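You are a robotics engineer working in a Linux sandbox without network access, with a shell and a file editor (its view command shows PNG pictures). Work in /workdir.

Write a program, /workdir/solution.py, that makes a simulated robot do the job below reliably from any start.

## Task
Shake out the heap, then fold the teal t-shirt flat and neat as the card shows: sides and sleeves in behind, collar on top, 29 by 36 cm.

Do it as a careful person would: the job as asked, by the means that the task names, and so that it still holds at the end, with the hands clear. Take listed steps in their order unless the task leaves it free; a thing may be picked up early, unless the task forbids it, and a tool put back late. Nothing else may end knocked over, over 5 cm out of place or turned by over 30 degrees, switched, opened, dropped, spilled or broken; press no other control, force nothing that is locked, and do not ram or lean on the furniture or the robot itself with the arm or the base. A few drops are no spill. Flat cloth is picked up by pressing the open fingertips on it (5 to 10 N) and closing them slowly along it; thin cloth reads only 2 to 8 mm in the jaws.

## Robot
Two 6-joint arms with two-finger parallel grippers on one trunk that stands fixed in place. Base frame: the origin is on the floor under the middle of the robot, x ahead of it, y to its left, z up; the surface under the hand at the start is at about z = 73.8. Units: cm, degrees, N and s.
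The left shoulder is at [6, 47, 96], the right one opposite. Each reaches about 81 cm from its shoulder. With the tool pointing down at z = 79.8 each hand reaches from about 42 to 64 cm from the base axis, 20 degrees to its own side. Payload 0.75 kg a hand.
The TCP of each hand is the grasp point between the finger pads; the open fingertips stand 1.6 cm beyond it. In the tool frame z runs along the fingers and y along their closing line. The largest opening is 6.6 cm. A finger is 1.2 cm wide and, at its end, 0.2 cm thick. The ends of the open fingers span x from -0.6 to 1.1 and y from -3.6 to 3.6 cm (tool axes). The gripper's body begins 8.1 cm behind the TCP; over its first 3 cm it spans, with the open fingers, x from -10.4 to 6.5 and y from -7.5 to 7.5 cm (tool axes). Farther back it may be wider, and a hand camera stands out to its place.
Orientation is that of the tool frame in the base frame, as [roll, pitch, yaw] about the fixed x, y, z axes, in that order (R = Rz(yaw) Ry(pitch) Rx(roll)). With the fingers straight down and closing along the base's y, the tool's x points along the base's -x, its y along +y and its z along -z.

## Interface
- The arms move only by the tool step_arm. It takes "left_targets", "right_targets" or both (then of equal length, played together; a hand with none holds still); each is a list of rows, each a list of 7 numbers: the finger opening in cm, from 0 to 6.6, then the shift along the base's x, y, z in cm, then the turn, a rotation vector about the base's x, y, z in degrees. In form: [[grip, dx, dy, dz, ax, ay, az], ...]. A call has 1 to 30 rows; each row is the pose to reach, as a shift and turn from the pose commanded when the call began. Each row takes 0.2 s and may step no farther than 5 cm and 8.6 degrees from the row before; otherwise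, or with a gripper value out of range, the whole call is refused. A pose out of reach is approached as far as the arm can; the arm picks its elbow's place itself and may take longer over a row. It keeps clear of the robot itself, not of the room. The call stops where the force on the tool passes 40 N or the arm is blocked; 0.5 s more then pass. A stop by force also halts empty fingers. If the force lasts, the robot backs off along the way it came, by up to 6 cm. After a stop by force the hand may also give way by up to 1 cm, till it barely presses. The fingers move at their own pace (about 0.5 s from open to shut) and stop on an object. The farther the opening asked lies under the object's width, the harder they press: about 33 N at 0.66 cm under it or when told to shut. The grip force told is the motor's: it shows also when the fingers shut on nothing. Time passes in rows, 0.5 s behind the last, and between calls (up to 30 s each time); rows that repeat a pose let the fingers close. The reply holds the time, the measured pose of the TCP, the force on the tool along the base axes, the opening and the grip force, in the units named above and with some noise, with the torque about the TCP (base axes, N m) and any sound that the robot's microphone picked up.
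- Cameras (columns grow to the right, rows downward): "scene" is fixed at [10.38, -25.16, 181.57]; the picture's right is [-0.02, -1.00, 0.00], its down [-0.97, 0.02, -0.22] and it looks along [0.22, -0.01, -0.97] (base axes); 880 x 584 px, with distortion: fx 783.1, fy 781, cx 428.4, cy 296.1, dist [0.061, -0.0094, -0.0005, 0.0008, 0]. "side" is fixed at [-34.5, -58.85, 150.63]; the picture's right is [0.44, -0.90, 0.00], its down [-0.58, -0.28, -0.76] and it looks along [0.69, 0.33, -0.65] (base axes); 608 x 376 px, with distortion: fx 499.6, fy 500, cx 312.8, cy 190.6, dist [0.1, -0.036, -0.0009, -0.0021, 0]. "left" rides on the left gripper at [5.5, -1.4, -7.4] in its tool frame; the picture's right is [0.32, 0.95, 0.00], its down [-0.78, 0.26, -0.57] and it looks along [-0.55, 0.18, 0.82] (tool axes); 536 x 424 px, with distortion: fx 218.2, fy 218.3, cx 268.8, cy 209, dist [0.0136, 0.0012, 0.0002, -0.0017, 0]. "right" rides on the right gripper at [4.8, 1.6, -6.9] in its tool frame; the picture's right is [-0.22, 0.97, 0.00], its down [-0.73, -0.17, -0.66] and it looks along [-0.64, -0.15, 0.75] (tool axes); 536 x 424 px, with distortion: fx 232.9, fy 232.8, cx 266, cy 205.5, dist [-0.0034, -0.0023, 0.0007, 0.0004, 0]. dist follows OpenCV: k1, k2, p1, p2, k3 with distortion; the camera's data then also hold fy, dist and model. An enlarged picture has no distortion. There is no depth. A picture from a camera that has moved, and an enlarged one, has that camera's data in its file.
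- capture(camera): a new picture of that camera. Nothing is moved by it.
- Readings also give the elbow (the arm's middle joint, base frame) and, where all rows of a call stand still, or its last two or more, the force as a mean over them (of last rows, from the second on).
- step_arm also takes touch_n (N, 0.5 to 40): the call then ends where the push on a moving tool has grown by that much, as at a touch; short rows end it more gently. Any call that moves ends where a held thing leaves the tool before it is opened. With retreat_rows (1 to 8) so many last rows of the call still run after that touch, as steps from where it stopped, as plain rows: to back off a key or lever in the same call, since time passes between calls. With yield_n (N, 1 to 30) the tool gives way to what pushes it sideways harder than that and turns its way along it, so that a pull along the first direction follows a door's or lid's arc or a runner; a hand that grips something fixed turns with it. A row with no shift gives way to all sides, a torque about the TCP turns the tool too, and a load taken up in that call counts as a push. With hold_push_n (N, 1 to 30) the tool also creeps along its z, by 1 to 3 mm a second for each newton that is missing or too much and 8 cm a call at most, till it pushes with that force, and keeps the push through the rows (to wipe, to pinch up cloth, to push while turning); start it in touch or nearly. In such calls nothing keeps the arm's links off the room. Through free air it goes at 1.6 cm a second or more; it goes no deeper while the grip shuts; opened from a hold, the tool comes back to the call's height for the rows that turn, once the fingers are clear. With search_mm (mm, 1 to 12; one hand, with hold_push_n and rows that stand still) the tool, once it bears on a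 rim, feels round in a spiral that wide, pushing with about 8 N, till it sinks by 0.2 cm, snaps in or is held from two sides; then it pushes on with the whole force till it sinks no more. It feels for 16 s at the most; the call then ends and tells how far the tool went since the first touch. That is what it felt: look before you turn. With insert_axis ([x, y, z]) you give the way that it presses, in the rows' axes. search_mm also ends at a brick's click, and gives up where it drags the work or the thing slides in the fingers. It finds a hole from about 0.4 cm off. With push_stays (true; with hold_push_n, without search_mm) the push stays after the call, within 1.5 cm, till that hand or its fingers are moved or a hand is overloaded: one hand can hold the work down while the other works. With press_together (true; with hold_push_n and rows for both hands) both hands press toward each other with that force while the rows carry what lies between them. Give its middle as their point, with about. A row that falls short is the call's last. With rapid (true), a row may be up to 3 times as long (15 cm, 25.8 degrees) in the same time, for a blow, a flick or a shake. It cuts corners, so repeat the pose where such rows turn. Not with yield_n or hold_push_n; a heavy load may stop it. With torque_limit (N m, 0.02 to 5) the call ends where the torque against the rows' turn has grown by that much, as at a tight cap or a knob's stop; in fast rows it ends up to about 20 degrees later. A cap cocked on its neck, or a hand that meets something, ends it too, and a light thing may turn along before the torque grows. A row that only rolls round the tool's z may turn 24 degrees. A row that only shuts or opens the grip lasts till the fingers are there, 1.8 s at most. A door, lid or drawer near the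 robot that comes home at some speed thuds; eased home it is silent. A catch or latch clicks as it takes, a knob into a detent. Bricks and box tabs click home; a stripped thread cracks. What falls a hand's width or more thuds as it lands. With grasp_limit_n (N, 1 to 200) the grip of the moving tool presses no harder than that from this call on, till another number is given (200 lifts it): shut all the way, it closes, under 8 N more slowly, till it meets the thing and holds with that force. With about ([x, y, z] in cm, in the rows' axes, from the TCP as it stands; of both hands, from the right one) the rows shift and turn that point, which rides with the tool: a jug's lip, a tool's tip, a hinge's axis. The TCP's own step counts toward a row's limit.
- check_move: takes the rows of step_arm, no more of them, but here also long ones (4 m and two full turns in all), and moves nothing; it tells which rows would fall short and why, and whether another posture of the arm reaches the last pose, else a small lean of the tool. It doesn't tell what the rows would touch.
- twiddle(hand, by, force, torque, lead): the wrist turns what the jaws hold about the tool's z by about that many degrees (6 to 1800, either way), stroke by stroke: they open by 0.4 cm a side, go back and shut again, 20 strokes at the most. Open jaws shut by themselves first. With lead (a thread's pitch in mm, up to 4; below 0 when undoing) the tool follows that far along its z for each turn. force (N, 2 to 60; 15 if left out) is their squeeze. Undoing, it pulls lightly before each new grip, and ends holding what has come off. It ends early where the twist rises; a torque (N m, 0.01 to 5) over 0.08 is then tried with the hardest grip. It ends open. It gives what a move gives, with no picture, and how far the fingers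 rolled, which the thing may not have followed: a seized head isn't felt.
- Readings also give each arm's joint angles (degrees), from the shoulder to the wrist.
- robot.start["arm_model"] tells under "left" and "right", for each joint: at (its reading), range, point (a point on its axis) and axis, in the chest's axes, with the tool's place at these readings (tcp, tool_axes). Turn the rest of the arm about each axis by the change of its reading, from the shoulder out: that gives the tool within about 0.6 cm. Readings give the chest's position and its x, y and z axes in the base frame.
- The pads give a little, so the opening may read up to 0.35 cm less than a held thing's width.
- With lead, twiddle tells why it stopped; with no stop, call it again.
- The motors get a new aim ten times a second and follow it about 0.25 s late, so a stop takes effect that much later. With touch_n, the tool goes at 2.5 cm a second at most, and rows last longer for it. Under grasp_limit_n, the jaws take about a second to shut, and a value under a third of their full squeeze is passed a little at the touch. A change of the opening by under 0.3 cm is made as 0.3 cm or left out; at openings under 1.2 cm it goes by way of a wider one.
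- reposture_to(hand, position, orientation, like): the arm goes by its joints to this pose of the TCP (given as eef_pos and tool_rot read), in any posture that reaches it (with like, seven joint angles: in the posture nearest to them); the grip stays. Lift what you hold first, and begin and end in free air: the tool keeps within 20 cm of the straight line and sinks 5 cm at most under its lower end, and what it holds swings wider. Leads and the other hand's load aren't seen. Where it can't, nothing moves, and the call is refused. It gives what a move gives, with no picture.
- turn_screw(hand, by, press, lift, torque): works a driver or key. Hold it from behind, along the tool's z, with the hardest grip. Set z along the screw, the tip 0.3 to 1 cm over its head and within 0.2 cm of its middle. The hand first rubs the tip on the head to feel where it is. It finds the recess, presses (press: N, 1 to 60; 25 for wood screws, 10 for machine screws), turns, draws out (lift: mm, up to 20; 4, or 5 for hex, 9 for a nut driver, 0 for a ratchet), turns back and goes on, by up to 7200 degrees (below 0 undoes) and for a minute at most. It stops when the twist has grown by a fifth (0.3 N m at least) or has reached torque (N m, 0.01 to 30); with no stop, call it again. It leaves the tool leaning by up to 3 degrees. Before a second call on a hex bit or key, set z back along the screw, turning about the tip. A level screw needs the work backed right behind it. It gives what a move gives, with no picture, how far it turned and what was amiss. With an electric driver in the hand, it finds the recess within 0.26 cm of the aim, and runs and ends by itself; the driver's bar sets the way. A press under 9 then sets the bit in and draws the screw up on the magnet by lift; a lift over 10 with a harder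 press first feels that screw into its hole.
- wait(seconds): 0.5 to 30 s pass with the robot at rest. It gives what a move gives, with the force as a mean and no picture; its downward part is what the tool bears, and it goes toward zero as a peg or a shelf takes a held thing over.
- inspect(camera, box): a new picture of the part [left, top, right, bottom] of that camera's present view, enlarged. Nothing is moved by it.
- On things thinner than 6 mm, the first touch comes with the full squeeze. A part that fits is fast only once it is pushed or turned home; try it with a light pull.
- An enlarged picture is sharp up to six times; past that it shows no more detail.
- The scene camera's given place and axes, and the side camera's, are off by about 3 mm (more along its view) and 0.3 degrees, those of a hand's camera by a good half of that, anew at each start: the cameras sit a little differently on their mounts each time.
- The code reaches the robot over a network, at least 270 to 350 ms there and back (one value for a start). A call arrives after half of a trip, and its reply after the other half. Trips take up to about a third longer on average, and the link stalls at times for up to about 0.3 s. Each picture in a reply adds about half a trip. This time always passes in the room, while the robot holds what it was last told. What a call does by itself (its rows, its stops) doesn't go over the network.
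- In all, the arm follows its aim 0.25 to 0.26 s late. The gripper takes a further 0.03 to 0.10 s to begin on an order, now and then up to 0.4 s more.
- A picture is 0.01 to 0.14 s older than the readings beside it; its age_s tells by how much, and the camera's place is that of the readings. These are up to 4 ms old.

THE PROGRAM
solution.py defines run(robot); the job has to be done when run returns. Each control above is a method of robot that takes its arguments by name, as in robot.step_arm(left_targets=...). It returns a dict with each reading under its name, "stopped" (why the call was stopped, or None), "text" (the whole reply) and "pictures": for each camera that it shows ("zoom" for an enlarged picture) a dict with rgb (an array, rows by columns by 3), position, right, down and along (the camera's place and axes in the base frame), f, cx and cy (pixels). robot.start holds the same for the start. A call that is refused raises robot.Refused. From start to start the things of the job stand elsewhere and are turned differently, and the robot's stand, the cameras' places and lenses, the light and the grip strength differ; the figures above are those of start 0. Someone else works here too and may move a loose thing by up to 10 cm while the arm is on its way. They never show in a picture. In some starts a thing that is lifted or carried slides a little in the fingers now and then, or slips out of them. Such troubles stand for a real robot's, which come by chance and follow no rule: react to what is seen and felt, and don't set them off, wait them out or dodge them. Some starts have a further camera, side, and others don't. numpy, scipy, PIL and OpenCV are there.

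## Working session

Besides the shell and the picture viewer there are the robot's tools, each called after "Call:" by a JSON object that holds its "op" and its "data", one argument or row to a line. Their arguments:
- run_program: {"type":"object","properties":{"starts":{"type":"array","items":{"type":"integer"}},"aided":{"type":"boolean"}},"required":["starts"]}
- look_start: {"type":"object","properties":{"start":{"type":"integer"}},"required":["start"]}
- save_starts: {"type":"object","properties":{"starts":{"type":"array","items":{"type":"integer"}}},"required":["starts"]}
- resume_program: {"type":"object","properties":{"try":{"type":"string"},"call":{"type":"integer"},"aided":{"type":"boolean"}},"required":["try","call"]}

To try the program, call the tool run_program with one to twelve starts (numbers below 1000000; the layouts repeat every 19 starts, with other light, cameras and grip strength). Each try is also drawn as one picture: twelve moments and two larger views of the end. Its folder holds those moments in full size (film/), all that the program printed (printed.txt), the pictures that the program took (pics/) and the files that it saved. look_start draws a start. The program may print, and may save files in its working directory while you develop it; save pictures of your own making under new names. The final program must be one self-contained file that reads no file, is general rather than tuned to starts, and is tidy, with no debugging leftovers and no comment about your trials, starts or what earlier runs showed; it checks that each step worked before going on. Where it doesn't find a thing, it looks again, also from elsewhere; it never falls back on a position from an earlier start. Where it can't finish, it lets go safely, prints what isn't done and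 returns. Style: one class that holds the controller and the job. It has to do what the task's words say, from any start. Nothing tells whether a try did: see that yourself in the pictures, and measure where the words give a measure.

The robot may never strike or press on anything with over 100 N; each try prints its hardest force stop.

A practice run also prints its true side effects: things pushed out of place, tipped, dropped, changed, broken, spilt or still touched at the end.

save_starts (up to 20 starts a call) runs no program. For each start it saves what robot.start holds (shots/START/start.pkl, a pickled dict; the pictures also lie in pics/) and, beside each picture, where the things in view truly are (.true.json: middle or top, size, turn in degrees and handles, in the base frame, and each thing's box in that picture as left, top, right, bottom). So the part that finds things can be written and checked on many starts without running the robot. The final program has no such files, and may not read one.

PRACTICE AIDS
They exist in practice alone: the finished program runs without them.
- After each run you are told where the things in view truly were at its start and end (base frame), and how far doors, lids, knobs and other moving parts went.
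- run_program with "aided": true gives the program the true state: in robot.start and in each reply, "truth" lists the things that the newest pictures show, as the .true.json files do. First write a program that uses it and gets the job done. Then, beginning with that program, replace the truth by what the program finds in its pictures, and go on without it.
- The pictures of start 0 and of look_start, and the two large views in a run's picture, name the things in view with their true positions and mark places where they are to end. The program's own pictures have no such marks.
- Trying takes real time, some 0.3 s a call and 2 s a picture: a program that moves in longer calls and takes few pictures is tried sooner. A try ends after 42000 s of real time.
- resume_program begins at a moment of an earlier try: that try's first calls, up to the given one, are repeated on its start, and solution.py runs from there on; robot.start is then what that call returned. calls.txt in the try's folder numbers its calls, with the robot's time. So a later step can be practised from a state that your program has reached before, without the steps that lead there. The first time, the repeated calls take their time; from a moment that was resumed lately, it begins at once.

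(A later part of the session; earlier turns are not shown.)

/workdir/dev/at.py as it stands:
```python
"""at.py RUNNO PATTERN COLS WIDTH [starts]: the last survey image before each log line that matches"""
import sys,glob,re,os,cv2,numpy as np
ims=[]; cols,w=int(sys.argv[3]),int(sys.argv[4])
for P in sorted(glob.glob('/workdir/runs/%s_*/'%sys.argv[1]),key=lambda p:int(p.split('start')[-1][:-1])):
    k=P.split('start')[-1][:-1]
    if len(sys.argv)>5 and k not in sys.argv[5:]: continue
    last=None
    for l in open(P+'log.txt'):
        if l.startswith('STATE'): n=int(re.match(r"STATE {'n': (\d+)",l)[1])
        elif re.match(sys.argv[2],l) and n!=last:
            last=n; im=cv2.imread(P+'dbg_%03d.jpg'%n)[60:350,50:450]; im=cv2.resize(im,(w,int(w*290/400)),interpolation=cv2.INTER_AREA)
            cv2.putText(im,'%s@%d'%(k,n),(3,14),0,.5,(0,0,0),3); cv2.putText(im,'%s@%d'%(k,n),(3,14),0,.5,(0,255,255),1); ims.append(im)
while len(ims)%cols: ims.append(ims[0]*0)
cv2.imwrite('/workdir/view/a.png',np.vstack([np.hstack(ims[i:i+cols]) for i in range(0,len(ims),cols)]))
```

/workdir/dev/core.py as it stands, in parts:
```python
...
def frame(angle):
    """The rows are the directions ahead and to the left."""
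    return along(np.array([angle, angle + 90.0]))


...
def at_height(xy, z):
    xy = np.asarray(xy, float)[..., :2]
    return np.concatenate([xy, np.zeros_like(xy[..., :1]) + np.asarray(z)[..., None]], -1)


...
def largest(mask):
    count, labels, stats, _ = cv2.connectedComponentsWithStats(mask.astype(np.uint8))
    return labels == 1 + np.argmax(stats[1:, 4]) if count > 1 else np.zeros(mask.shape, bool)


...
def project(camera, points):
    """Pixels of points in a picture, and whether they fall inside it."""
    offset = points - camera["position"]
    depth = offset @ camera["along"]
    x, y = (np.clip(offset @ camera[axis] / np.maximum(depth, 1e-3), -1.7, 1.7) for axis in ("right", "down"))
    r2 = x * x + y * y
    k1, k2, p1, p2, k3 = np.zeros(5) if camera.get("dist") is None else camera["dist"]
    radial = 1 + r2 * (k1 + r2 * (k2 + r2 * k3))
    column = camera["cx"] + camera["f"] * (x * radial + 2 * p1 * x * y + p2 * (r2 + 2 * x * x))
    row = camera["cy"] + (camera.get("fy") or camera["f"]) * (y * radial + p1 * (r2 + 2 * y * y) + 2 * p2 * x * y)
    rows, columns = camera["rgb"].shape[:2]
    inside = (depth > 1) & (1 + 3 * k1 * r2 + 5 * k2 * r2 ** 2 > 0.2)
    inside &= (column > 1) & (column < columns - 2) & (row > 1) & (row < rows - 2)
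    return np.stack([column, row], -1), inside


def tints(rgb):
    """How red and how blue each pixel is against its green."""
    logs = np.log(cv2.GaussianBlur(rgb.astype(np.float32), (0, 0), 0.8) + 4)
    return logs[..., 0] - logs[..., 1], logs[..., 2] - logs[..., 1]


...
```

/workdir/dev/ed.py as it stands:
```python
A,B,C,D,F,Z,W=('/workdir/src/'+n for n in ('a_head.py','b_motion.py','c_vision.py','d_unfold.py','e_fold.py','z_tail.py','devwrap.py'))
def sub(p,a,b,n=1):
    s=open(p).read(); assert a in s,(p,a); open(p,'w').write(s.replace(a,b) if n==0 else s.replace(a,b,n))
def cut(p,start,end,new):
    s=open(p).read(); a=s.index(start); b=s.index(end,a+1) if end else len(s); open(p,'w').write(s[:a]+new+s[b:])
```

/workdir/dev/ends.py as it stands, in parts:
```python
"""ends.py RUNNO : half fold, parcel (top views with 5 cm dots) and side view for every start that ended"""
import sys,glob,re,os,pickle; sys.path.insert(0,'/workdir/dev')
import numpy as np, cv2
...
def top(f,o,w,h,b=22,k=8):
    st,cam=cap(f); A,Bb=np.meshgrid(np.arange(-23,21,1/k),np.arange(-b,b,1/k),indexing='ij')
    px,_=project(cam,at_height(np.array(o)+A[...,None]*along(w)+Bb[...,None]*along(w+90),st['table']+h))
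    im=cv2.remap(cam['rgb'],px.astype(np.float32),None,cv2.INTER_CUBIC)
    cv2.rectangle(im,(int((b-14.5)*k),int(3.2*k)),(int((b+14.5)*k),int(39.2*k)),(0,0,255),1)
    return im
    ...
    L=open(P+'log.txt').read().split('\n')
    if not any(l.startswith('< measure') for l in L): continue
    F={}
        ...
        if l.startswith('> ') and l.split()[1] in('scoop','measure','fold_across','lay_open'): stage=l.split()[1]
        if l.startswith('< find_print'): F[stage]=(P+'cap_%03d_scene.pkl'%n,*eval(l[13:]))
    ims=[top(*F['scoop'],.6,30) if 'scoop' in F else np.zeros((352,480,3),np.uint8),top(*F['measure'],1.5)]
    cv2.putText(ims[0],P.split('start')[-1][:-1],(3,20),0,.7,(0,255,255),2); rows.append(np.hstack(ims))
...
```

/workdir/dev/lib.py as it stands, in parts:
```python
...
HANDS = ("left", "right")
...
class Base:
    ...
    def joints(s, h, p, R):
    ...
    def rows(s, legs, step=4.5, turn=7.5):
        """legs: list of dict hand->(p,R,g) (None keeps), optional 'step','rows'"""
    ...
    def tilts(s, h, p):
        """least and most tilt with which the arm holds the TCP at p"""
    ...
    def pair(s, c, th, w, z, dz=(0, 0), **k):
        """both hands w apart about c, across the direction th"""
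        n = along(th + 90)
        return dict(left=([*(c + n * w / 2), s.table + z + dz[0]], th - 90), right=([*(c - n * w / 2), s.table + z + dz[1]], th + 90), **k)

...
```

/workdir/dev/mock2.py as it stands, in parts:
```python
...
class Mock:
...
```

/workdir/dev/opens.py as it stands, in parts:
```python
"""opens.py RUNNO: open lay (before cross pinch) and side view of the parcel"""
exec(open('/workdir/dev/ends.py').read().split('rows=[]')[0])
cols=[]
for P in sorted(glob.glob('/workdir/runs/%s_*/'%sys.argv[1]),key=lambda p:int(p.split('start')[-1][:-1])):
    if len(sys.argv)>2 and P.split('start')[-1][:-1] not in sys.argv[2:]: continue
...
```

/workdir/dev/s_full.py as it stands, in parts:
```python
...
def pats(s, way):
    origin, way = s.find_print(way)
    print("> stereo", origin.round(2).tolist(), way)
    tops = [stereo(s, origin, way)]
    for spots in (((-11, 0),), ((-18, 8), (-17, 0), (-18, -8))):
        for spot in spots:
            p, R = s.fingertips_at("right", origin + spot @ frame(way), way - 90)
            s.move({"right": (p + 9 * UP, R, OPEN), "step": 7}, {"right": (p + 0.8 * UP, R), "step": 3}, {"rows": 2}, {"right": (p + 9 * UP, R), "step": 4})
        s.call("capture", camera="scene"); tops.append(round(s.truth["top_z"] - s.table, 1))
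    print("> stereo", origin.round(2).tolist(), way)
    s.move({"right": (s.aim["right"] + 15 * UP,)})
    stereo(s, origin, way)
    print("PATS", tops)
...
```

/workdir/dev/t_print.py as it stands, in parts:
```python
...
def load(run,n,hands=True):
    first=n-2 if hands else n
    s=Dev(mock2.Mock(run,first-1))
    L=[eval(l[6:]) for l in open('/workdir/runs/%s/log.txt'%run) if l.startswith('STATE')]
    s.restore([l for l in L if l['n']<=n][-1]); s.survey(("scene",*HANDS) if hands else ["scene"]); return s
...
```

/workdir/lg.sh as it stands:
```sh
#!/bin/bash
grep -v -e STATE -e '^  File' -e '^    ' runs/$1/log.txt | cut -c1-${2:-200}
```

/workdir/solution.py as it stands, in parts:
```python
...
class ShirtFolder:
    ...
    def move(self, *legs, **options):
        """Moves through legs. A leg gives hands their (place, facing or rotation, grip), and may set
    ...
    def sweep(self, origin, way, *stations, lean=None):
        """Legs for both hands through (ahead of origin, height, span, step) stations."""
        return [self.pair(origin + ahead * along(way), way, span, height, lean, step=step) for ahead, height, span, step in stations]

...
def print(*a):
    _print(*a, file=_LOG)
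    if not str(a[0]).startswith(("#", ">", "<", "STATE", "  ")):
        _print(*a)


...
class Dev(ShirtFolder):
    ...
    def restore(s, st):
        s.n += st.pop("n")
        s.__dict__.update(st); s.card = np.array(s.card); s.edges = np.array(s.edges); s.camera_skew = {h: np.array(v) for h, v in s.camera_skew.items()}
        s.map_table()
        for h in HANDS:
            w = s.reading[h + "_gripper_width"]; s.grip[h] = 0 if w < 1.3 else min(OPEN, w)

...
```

View /workdir/view/a.png

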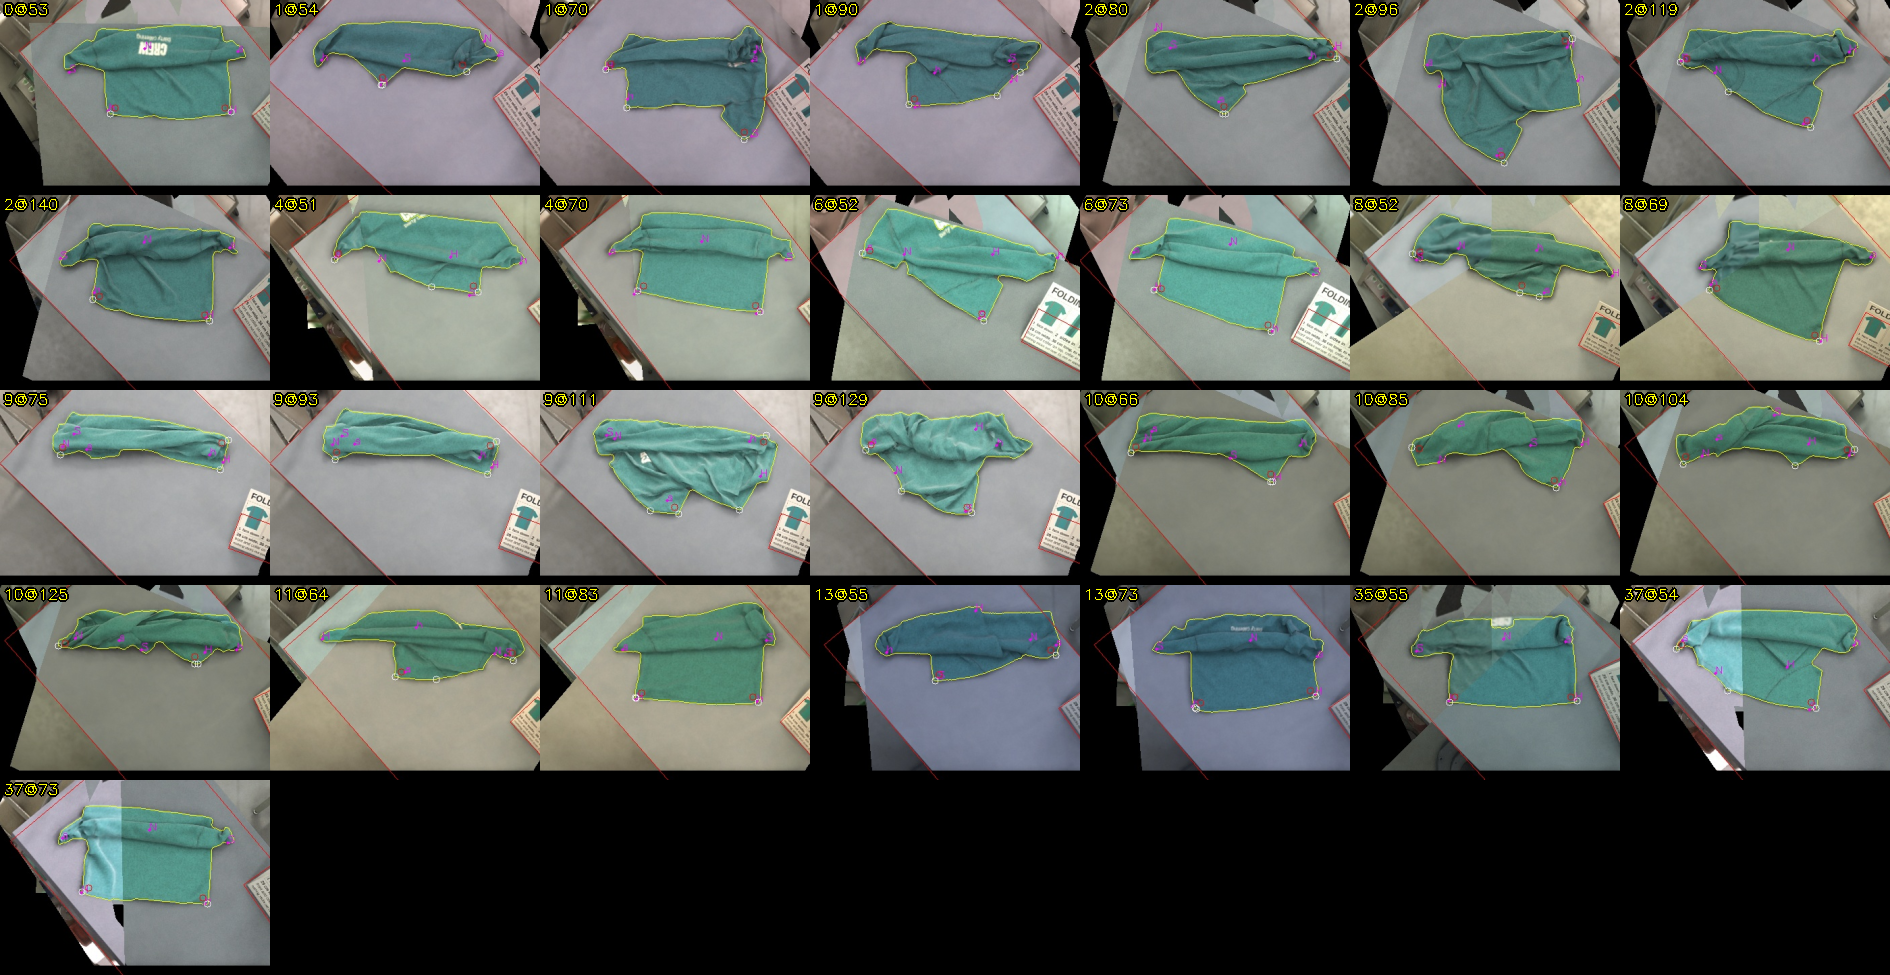

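```bash
cd /workdir; python3 - <<'EOF'
import sys; sys.path.insert(0,'/workdir/dev')
from ed import *
E='/workdir/dev/ends.py'
sub(E,"if not any(l.startswith('< measure') for l in L): continue","if not any(l.startswith('> fold_sides') for l in L): continue")
sub(E,"if l.startswith('< find_print'): F[stage]","if l.startswith('< measure'): stage='x'\n        if l.startswith('< find_print'): F[stage]")
sub(E,"top(*F['measure'],1.5)]","top(*F['measure'],1.5) if 'measure' in F else np.zeros((352,352,3),np.uint8)]")
EOF
python3 dev/at.py 035 '< find_print|> change_h|> pinch.*\]\]}$xx' 7 270; cp view/a.png view/b.png; python3 dev/ends.py 035
```

```text
(no output)
```

View /workdir/view/a.png

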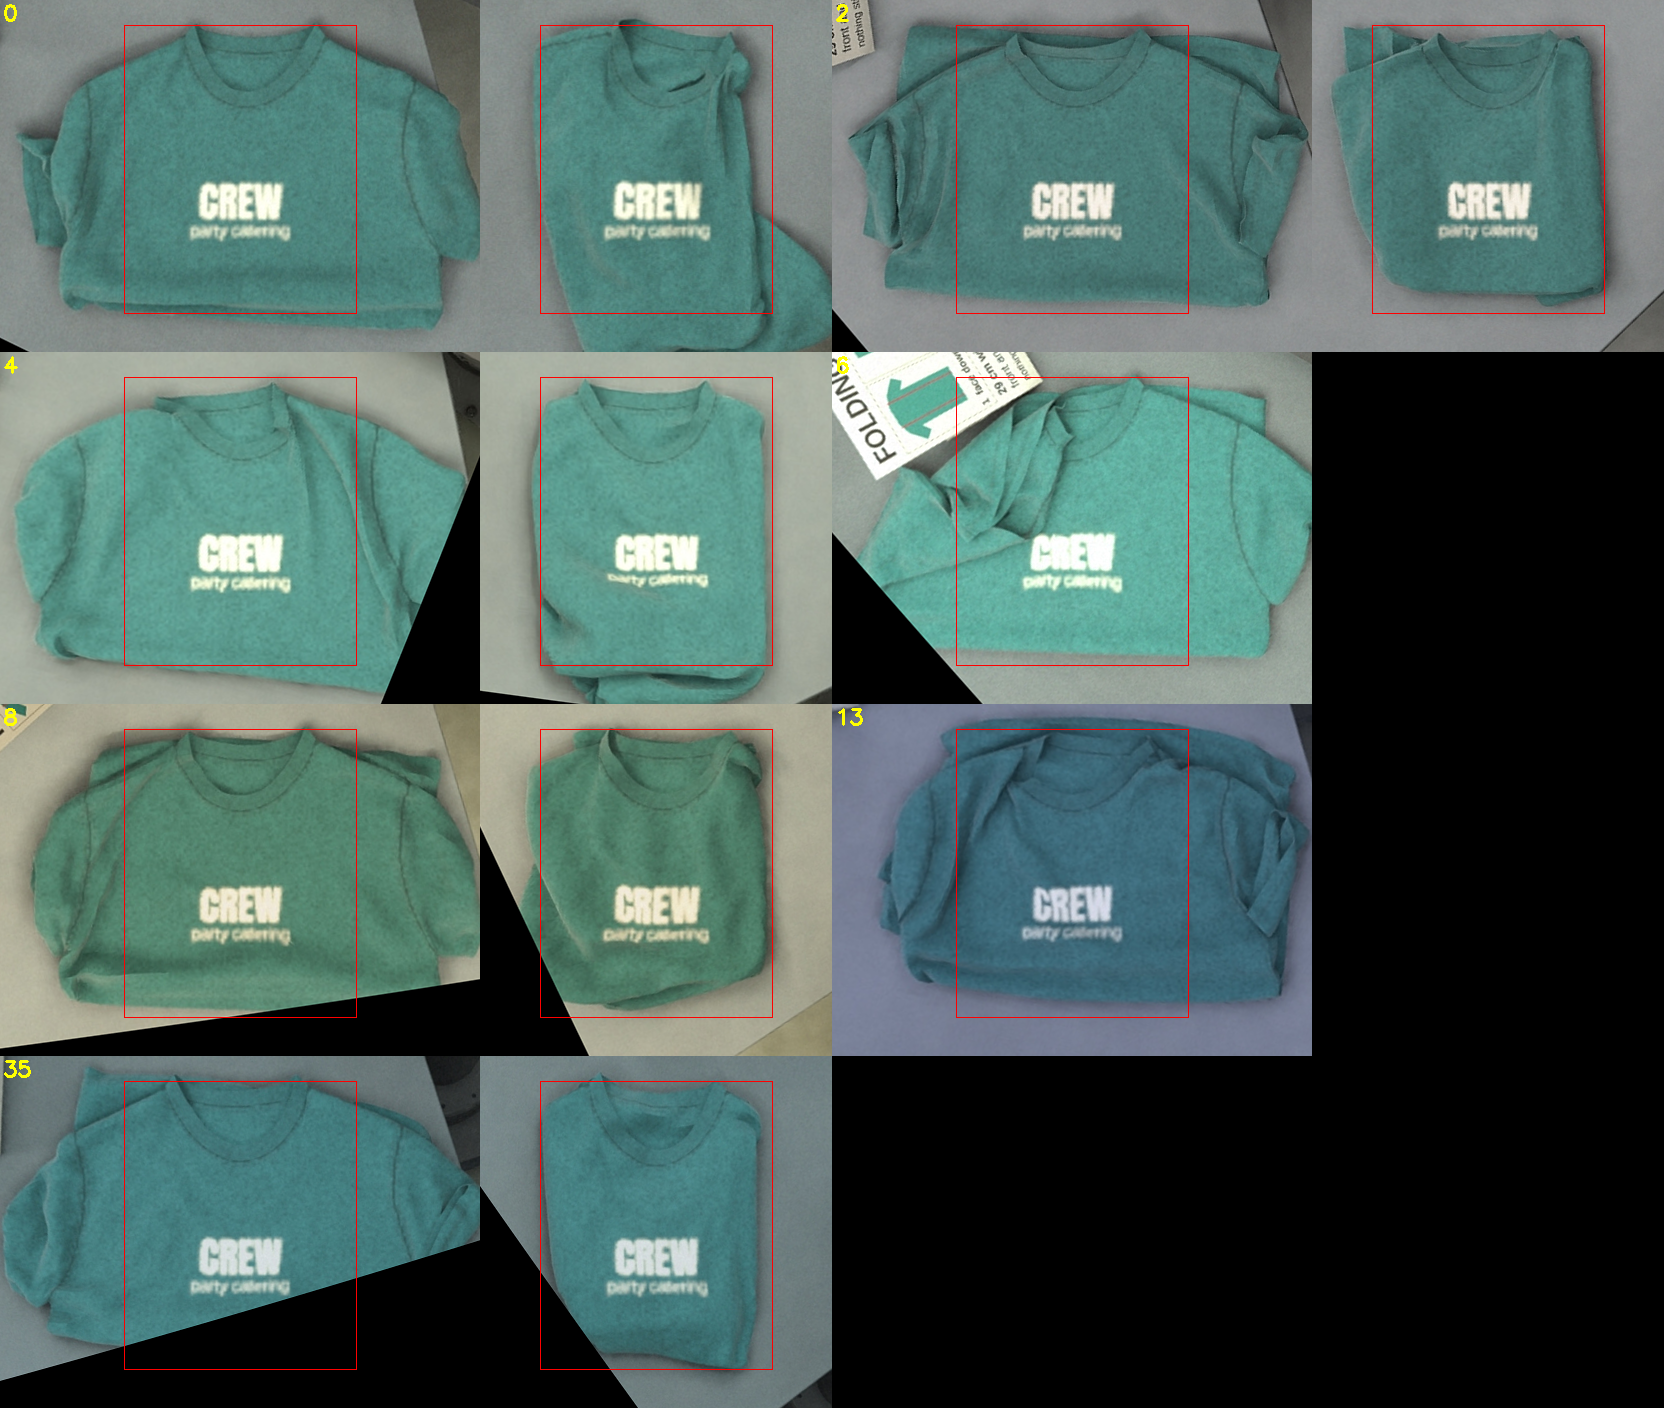

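View /workdir/view/b.png

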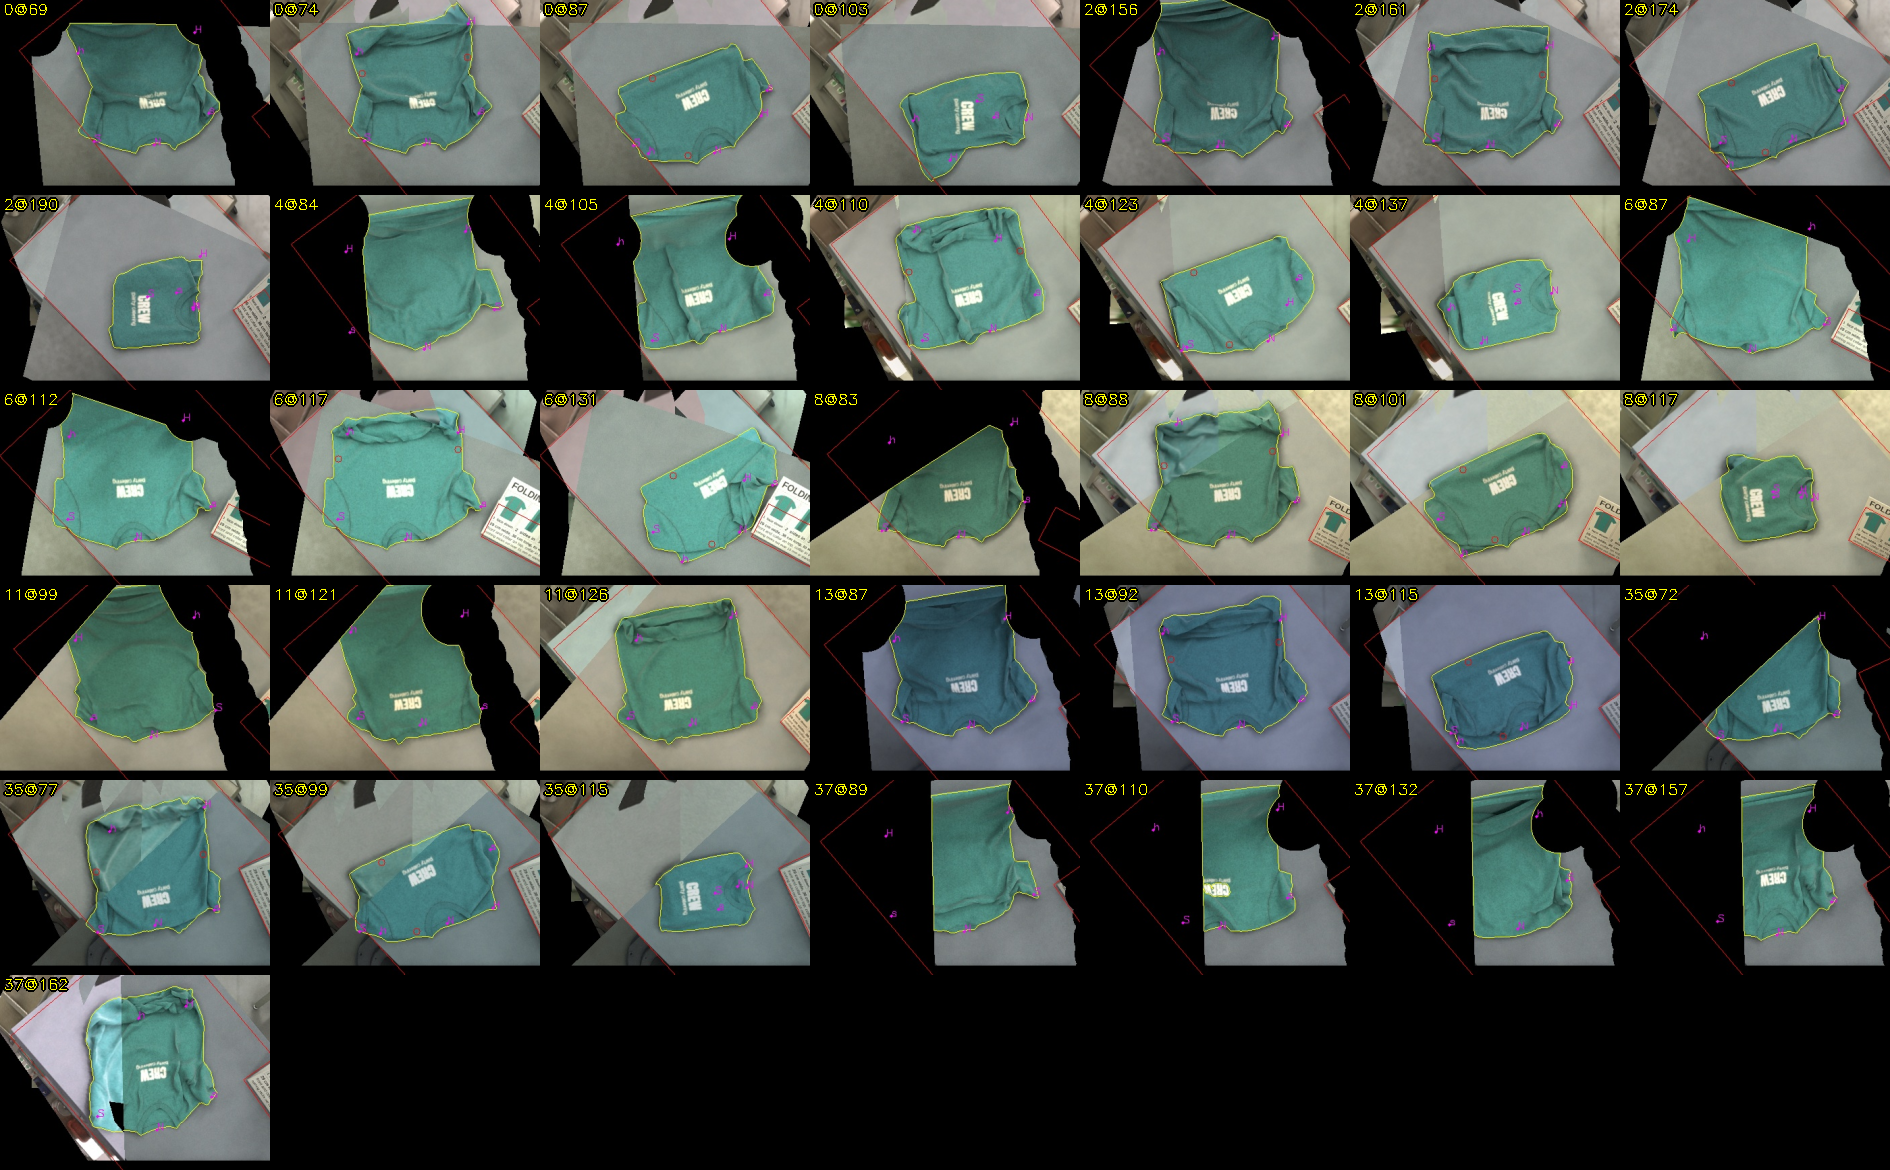

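```bash
cd /workdir; cat > dev/relief.py <<'EOF'
"""relief.py RUNNO [starts]: stereo height maps"""
import sys,glob,re,pickle; sys.path.insert(0,'/workdir/dev')
import numpy as np, cv2
from core import *
def cap(f):
    rd,truth,st,cam=pickle.load(open(f,'rb')); cam['rgb']=cv2.imdecode(cam['rgb'],1)
    for k in ("position","right","down","along"): cam[k]=np.asarray(cam[k],float)
    return st,cam,truth
def relief(fs,o,w):
    L=np.moveaxis(np.mgrid[-24:22:.125,-20:20:.125],0,-1); V=[];E=[]
    for f in fs:
        st,cam,tr=cap(f); V.append(cv2.remap(cam['rgb'],project(cam,at_height(o+L@frame(w),st['table']+2.5))[0].astype(np.float32),None,cv2.INTER_CUBIC)); E.append(cam['position'])
    G=[]
    for v in V:
        g=np.log(v.astype(np.float32).sum(2)+10); g=cv2.GaussianBlur(g,(0,0),1)-cv2.GaussianBlur(g,(0,0),8); G.append(np.uint8(128+127*np.tanh(g/.06)))
    d=cv2.DISOpticalFlow_create(2); d.setFinestScale(0); d.setPatchSize(16); d.setPatchStride(4)
    flow=d.calc(G[0],G[1],None)[...,::-1]/8
    b=frame(w)@(E[0]-E[1])[:2]; Z=E[0][2]-st['table']-2.5; q=flow@b/(b@b); h=Z*q/(1+q)
    m=ndimage.binary_erosion(ndimage.binary_fill_holes(largest(tints(V[0][...,::-1])[0]-st['grey']['right'][0]<-.2)),iterations=6)
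    A=np.c_[L[m],np.ones(m.sum())]; wt=np.ones(len(A))
    for _ in range(8):
        c=np.linalg.lstsq(A*wt[:,None],h[m]*wt,rcond=None)[0]; wt=1/np.sqrt(abs(h[m]-A@c)+.1)
    r=h-L@c[:2]-c[2]
    col=cv2.applyColorMap(np.uint8(np.clip((h-np.median(h[m])+2.5)/5,0,1)*255),cv2.COLORMAP_TURBO)*m[...,None]
    cv2.putText(col,'med %.1f max %.1f/%.1f true %.1f'%(2.5+np.median(h[m]),np.percentile(h[m],99.8)-np.median(h[m]),np.percentile(r[m],99.8),tr['top_z']-st['table'] if tr else 0),(3,14),0,.5,(255,255,255),1)
    return V[0],col.astype(np.uint8)
ims=[]
for P in sorted(glob.glob('/workdir/runs/%s_*/'%sys.argv[1]),key=lambda p:(int(p.split('start')[-1][:-1]),p)):
    k=P.split('start')[-1][:-1]
    if len(sys.argv)>2 and k not in sys.argv[2:]: continue
    L=open(P+'log.txt').read().split('\n')
    for i,l in enumerate(L):
        if l.startswith('> stereo'):
            o,w=eval(l[9:].replace('] ','],')); ns=[int(x.split()[0][1:]) for x in L[i:i+9] if re.match(r'#\d+ right',x)]
            fs=[f for n in ns for f in glob.glob(P+'cap_%03d_right.pkl'%n)][:2]
            a,b=relief(fs,np.array(o),w); cv2.putText(a,P.split('/')[-2],(3,20),0,.6,(0,255,255),2); ims.append(np.vstack([a,b])); break
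while len(ims)>6 and len(ims)%6: ims.append(ims[0]*0)
cv2.imwrite('/workdir/view/a.png',np.vstack([np.hstack(ims[i:i+6]) for i in range(0,len(ims),6)]))
EOF
python3 dev/relief.py 035; for k in 6 13; do ./lg.sh 035_start$k 260 | awk '/^> fold_sides/{p=1} p' | head -8;  grep -A1 -e '^14[01]' -e '^12[67]' runs/035_start$k/calls.txt | cut -c1-200 | head -4; done
```

```text
> fold_sides
< note_hold [[46.34, -7.72], -61.36, 26.39]
#139 step_arm 31/4580 t=302.4 | l [60.5 -6.0 106.6] e[-0.5 -1.2 -2.0] F[-5.1 1.4 -1.2] w0.36 g22 | r [36.7 -18.9 107.6] e[0.6 0.2 -1.1] F[2.7 2.5 -1.1] w0.34 g22
< best_place [[39.0, -3.0], 0.0]
#140 step_arm 15/4595 t=303.9 | l [53.2 -3.8 96.1] e[0.9 -14.9 12.9] F[-0.2 -1.6 -0.2] w0.35 g22 | r [36.8 -18.3 113.8] e[-15.5 -1.2 30.6] F[0.8 1.6 -1.5] w0.34 g22 !! stopped in row 4 (left hand): the arm was blocked; the commanded pose is now the measured on
SET 304 stopped in row 4 (left hand): the arm was blocked; the commanded pose  ['fold_sides']
#141 scene 4/4599
   TRUTH [[28.0, -18.3, 80.5], [34.2, -18.9, 101.2], [33.6, -17.8, 88.0], [36.7, -30.1, 73.4]] neck [34.2, -22.2, 105.0] open 0.16 top 114.2
126 277.8 s step_arm
127 279.0 s step_arm
128 282.9 s step_arm
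--
> fold_sides
< note_hold [[48.2, -2.11], -65.16, 29.04]
#125 step_arm 33/4328 t=282.4 | l [64.8 0.1 107.4] e[0.2 0.1 -1.1] F[-5.7 2.8 -1.6] w0.28 g33 | r [36.5 -12.8 107.4] e[0.5 0.4 -1.1] F[0.6 0.6 -1.2] w0.25 g33
< best_place [[38.0, -9.0], 6.0]
#126 step_arm 18/4345 t=284.1 | l [56.7 0.3 97.8] e[5.4 -7.7 13.4] F[-0.4 -0.5 -0.2] w0.28 g33 | r [36.8 -15.7 112.6] e[-17.7 7.1 28.1] F[1.3 2.4 0.1] w0.25 g33 !! stopped in row 4 (left hand): the arm was blocked; the commanded pose is now the measured one
SET 284 stopped in row 4 (left hand): the arm was blocked; the commanded pose  ['fold_sides']
#127 scene 4/4350
   TRUTH [[33.0, -10.0, 86.4], [35.4, -11.6, 93.0], [34.6, -9.4, 82.7], [37.1, -26.4, 73.7]] neck [37.1, -18.6, 105.4] open 0.16 top 112.8
126 284.1 s step_arm
127 284.4 s capture
128 287.7 s step_arm
```

View /workdir/view/a.png

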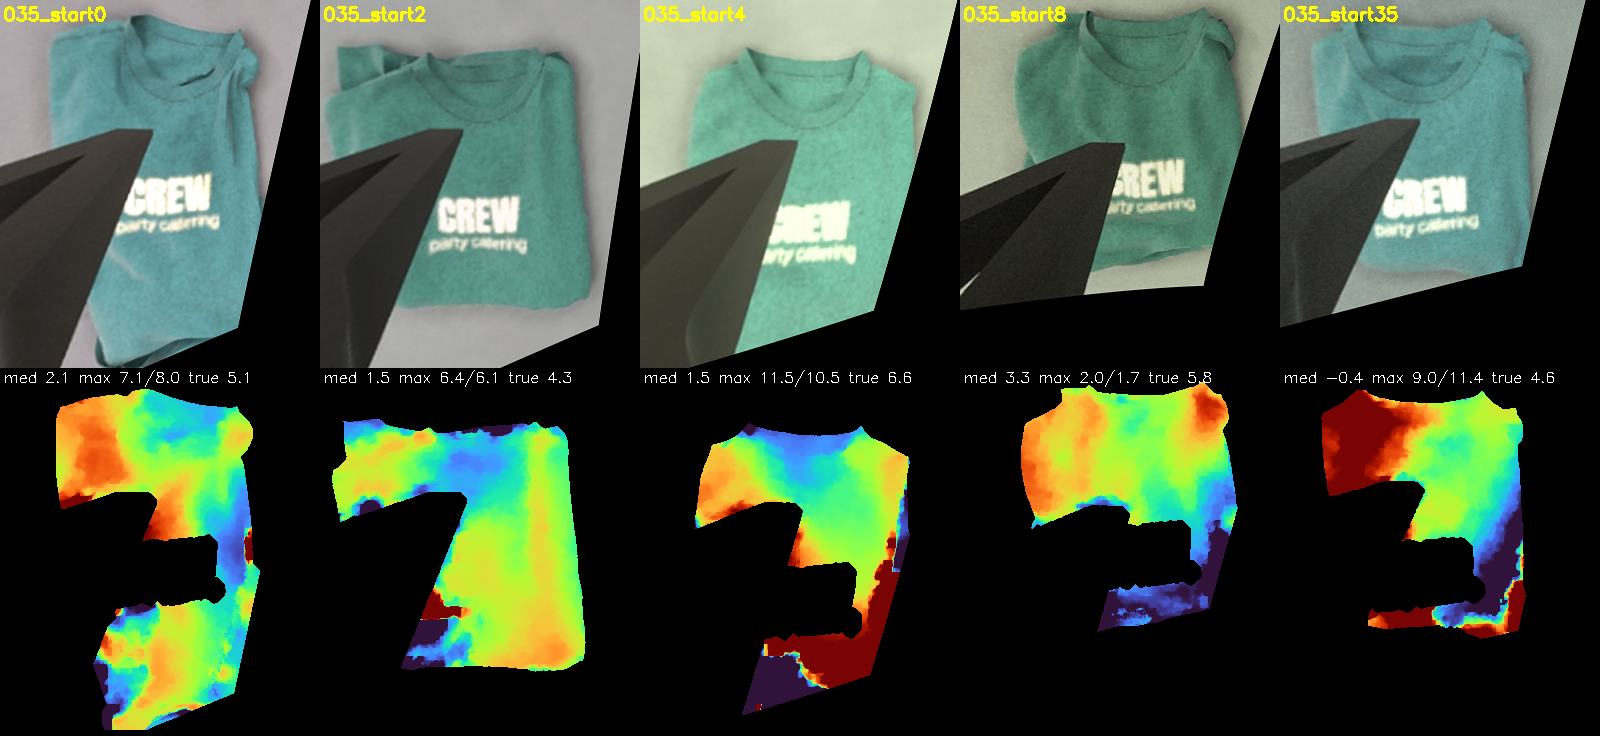

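```bash
cd /workdir; grep -n "def joints" -A32 dev/lib.py; cat > /tmp/t.py <<'EOF'
import sys,os,runpy,numpy as np,pickle
sys.path.insert(0,'/workdir/dev'); import mock2
os.chdir('/tmp/mock')
M=runpy.run_path('/workdir/solution.py'); globals().update({k:v for k,v in M.items() if not k.startswith('__') and k!='print'})
for run,n,c,w,rest,edge,ew,cp in (('035_start6',131,[46.34,-7.72],-61.36,26.39,[39,-3],0,141),('035_start13',115,[48.2,-2.11],-65.16,29.04,[38,-9],6,127)):
    s=Dev(mock2.Mock('0')); L=[eval(l[6:]) for l in open('/workdir/runs/%s/log.txt'%run) if l.startswith('STATE')]; s.restore([l for l in L if l['n']<=n][-1])
    c=np.array(c); s.move(s.pair(c,w,rest,4))
    def play(rows,o):
        for r in rows:
            p,R,_=r['left']; print(p.round(1),s.robot.b.joints('left',p,R).round(), s.tilts('left',p)[[0,-1]] if len(s.tilts('left',p)) else None)
        for h in HANDS: s.aim[h],s.turn[h],_=rows[-1][h]
        print()
    s.play=play
    s.move(*s.sweep(c,w,(0,12,rest+1,3),(5,35,rest+2.5,6)))
    s.move(*s.sweep(np.array(edge,float),ew,(-3,54,rest+2.5,6)))
    rd=pickle.load(open('/workdir/runs/%s/cap_%03d_scene.pkl'%(run,cp),'rb'))[0]; print({k:v for k,v in rd.items() if k.startswith('left')})
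EOF
python3 /tmp/t.py
```

```text
123:    def joints(s, h, p, R):
124-        z = R.apply([0, 0, 1.0])
125-        w = np.asarray(p) - 20.0 * z - s.shoulder[h]
126-        az, r, d = heading(w), np.hypot(w[0], w[1]), np.linalg.norm(w)
127-        if not 12 < d < 60.3:
128-            return None
129-        a, b = 30.59, 30.0
130-        bend = np.degrees(np.arccos((d * d - a * a - b * b) / (2 * a * b)))
131-        upper = np.degrees(np.arctan2(r, w[2]) - np.arccos((d * d + a * a - b * b) / (2 * a * d)))
132-        fore = Rot.from_euler("ZY", [az, upper + bend], degrees=True)
133-        m = (fore.inv() * R).as_matrix()
134-        j5, j6, j7 = np.degrees([np.arctan2(m[1, 2], m[0, 2]), np.arccos(np.clip(m[2, 2], -1, 1)), np.arctan2(m[2, 1], -m[2, 0])])
135-        return np.array([az, upper - 11.3, bend + 11.3, j5, j6, j7])
136-
137-    def reaches(s, h, p, R, elbow=28):
138-        q = s.joints(h, p, R)
139-        return q is not None and -95 < q[1] < 68.5 and elbow < q[2] < 165 and abs(q[3]) < 100 and 12 < q[4] < 120 and abs(q[5]) < 168
140-
141-    def easy(s, h, p, least=0, spin=0):
142-        az = heading(np.asarray(p) - s.shoulder[h])
143-        for elbow in (42, 28):
144-            for tilt in range(least, 135 if p[2] > 85 else 41, 2):
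145-                if s.reaches(h, p, attitude(az, tilt, spin), elbow):
146-                    return attitude(az, tilt, spin)
147-        return None
148-
149-    def play(s, tracks, **k):
150-        """tracks: hand -> list of (p,R,g), one a row"""
151-        n = max(len(t) for t in tracks.values())
152-        for i in range(0, n, 30):
153-            args = dict(k)
154-            for h, t in tracks.items():
155-                part = (t + [t[-1]] * (n - len(t)))[i:i + 30]
[58.1 -1.3 80.3] [-43.  64.  42.   0.  35.  86.] [37. 48.]
[58.2 -1.2 83. ] [-43.  58.  51.  -0.  26.  86.] [38. 49.]
[58.4 -1.2 85.7] [-43.  53.  58.   0.  18.  86.] [39. 51.]
[58.7 -1.7 88.6] [-43.  52.  57.  -0.  18.  86.] [42. 54.]
[59.1 -2.2 91.4] [-43.  50.  55.   0.  19.  86.] [45. 56.]
[59.5 -2.7 94.3] [-43.  49.  54.  -0.  18.  86.] [49. 59.]
[59.9 -3.2 97.2] [-43.  48.  51.   0.  19.  86.] [54. 62.]
[ 60.3  -3.7 100.1] [-43.  48.  49.  -0.  18.  86.] [59. 66.]
[ 60.7  -4.2 102.9] [-43.  48.  45.   0.  18.  86.] [64. 69.]
[ 60.9  -4.5 105.8] [-43.  48.  42.  -0.  18.  86.] [70. 72.]
[ 61.1  -4.8 108.6] [-43.  48.  37.   0.  19.  86.] [75. 76.]

[ 56.9  -2.1 111.8] [-44.  35.  52.   0.  24.  75.] [61. 73.]
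[ 52.7   0.6 115. ] [-45.  25.  58.   0.  34.  64.] [53. 72.]
[ 48.5   3.3 118.1] [-46.  18.  60.   0.  45.  52.] [46. 72.]
[ 44.4   6.  121.3] [-47.  12.  58.   0.  58.  41.] [41. 74.]
[ 40.2   8.7 124.5] [-48.   9.  53.  -0.  73.  29.] [38. 77.]
[ 36.   11.4 127.7] [-50.   8.  44.   0.  89.  18.] [37. 81.]

{'left_eef_pos': [53.17, -3.78, 96.08], 'left_tool_rot': [-157.1, 43.3, 164.5], 'left_force': [-0.2, -1.6, -0.2], 'left_ft_torque': [0.05, 0.15, -0.05], 'left_gripper_width': 0.35, 'left_grip_force': 22.4, 'left_joint angles': [47.1, 43.0, 0.0, 55.4, 0.0, 33.7, 22.4], 'left_elbow': [22.91, 28.8, 113.88], "left joints allow a turn about the tool's z of": [190.0, -150.0]}
[61.5  4.1 80.2] [-38.  62.  44.   0.  37.  91.] [34. 47.]
[61.7  4.1 82.8] [-38.  57.  53.   0.  27.  91.] [35. 48.]
[61.8  4.2 85.5] [-37.  52.  59.   0.  19.  91.] [36. 50.]
[62.2  3.7 88.4] [-38.  50.  59.  -0.  19.  91.] [39. 53.]
[62.5  3.1 91.2] [-38.  49.  58.   0.  18.  91.] [42. 55.]
[62.9  2.6 94.1] [-38.  47.  57.  -0.  18.  90.] [46. 58.]
[63.2  2.1 97. ] [-38.  46.  55.   0.  18.  90.] [51. 61.]
[63.6  1.6 99.9] [-38.  46.  52.  -0.  18.  90.] [55. 64.]
[ 63.9   1.  102.7] [-38.  46.  49.  -0.  19.  90.] [60. 68.]
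[ 64.3   0.5 105.6] [-39.  46.  44.  -0.  20.  90.] [66. 71.]
[ 64.6  -0.  108.5] [-39.  47.  38.   0.  22.  90.] [73. 75.]

[ 60.1   0.9 111.2] [-40.  37.  48.  -0.  28.  78.] [62. 72.]
[ 55.7   1.8 113.9] [-42.  30.  52.   0.  38.  66.] [54. 72.]
[ 51.2   2.7 116.6] [-44.  24.  52.  -0.  49.  53.] [49. 72.]
[ 46.8   3.6 119.4] [-47.  21.  48.   0.  62.  41.] [45. 73.]
[ 42.3   4.5 122.1] [-49.  20.  40.   0.  76.  28.] [42. 75.]
[ 37.8   5.5 124.8] [-53.  17.  39.   0.  83.  15.] [41. 78.]
[ 33.4   6.4 127.5] [-56.  12.  39.   0.  87.   1.] [41. 81.]

{'left_eef_pos': [56.69, 0.29, 97.85], 'left_tool_rot': [-155.5, 39.4, 172.9], 'left_force': [-0.4, -0.5, -0.2], 'left_ft_torque': [0.01, 0.07, 0.02], 'left_gripper_width': 0.28, 'left_grip_force': 33.2, 'left_joint angles': [42.6, 43.0, 0.0, 50.7, 0.3, 41.0, 26.4], 'left_elbow': [24.31, 30.23, 113.91], "left joints allow a turn about the tool's z of": [200.0, -150.0]}
```

```bash
cd /workdir; cat > dev/swaps.py <<'EOF'
import sys,glob,re,cv2,numpy as np,pickle
ims=[]
for P in sorted(sum((glob.glob('/workdir/runs/%s_*/'%r) for r in sys.argv[1:]),[])):
    lay=ch=False; n=None
    for l in open(P+'log.txt'):
        if l.startswith('> lay_open'): lay=True
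        if l.startswith('> hold_hem'): lay=False
        if l.startswith('> change_h') and lay: ch=True
        if l.startswith('STATE') and ch:
            n=int(re.match(r"STATE {'n': (\d+)",l)[1]); ch=False
            im=cv2.resize(cv2.imread(P+'dbg_%03d.jpg'%n)[160:340,190:400],(315,270)); cv2.putText(im,P.split('/')[-2][2:]+'@%d'%n,(3,14),0,.5,(0,0,0),2); col=[im]
            for f in sorted(f for f in glob.glob(P+'cap_*') if int(f.split('cap_')[1][:3])>n)[:2]:
                col.append(cv2.resize(cv2.imdecode(pickle.load(open(f,'rb'))[3]['rgb'],1),(315,240)))
            ims.append(np.vstack(col))
cv2.imwrite('/workdir/view/a.png',np.hstack(ims[:6]))
EOF
python3 dev/swaps.py 033 035; grep -e STATE -e best_place runs/035_start6/log.txt | tail -4 | cut -c1-900
```

```text
< best_place [[64.0, -11.0], 28.0]
STATE {'n': 131, 'table': 73.683, 'touches': [73.31, 73.65, 73.816, 73.29, 73.23, 73.29, 73.95, 73.82, 73.716, 74.217], 'grey': {'scene': [-0.068, -0.056], 'left': [0.09, -0.014], 'right': [-0.14, -0.014]}, 'camera_skew': {'left': [0.368, 1.365, 1.6], 'right': [0.74, 0.044, 7.766]}, 'edges': [[16.295, 1.828, 43.0], [65.661, 47.863, -47.0], [64.035, -49.366, 223.0]], 'card': [35.5, -30.6, 62.6], 'twist': {'left': 22.534, 'right': -53.472}}
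< best_place [[39.0, -3.0], 0.0]
STATE {'n': 141, 'table': 73.683, 'touches': [73.31, 73.65, 73.816, 73.29, 73.23, 73.29, 73.95, 73.82, 73.716, 74.217], 'grey': {'scene': [-0.068, -0.056], 'left': [0.09, -0.014], 'right': [-0.14, -0.014]}, 'camera_skew': {'left': [0.368, 1.365, 1.6], 'right': [0.74, 0.044, 7.766]}, 'edges': [[16.295, 1.828, 43.0], [65.661, 47.863, -47.0], [64.035, -49.366, 223.0]], 'card': [35.5, -30.6, 62.6], 'twist': {'left': 108.287, 'right': -89.0}}
```

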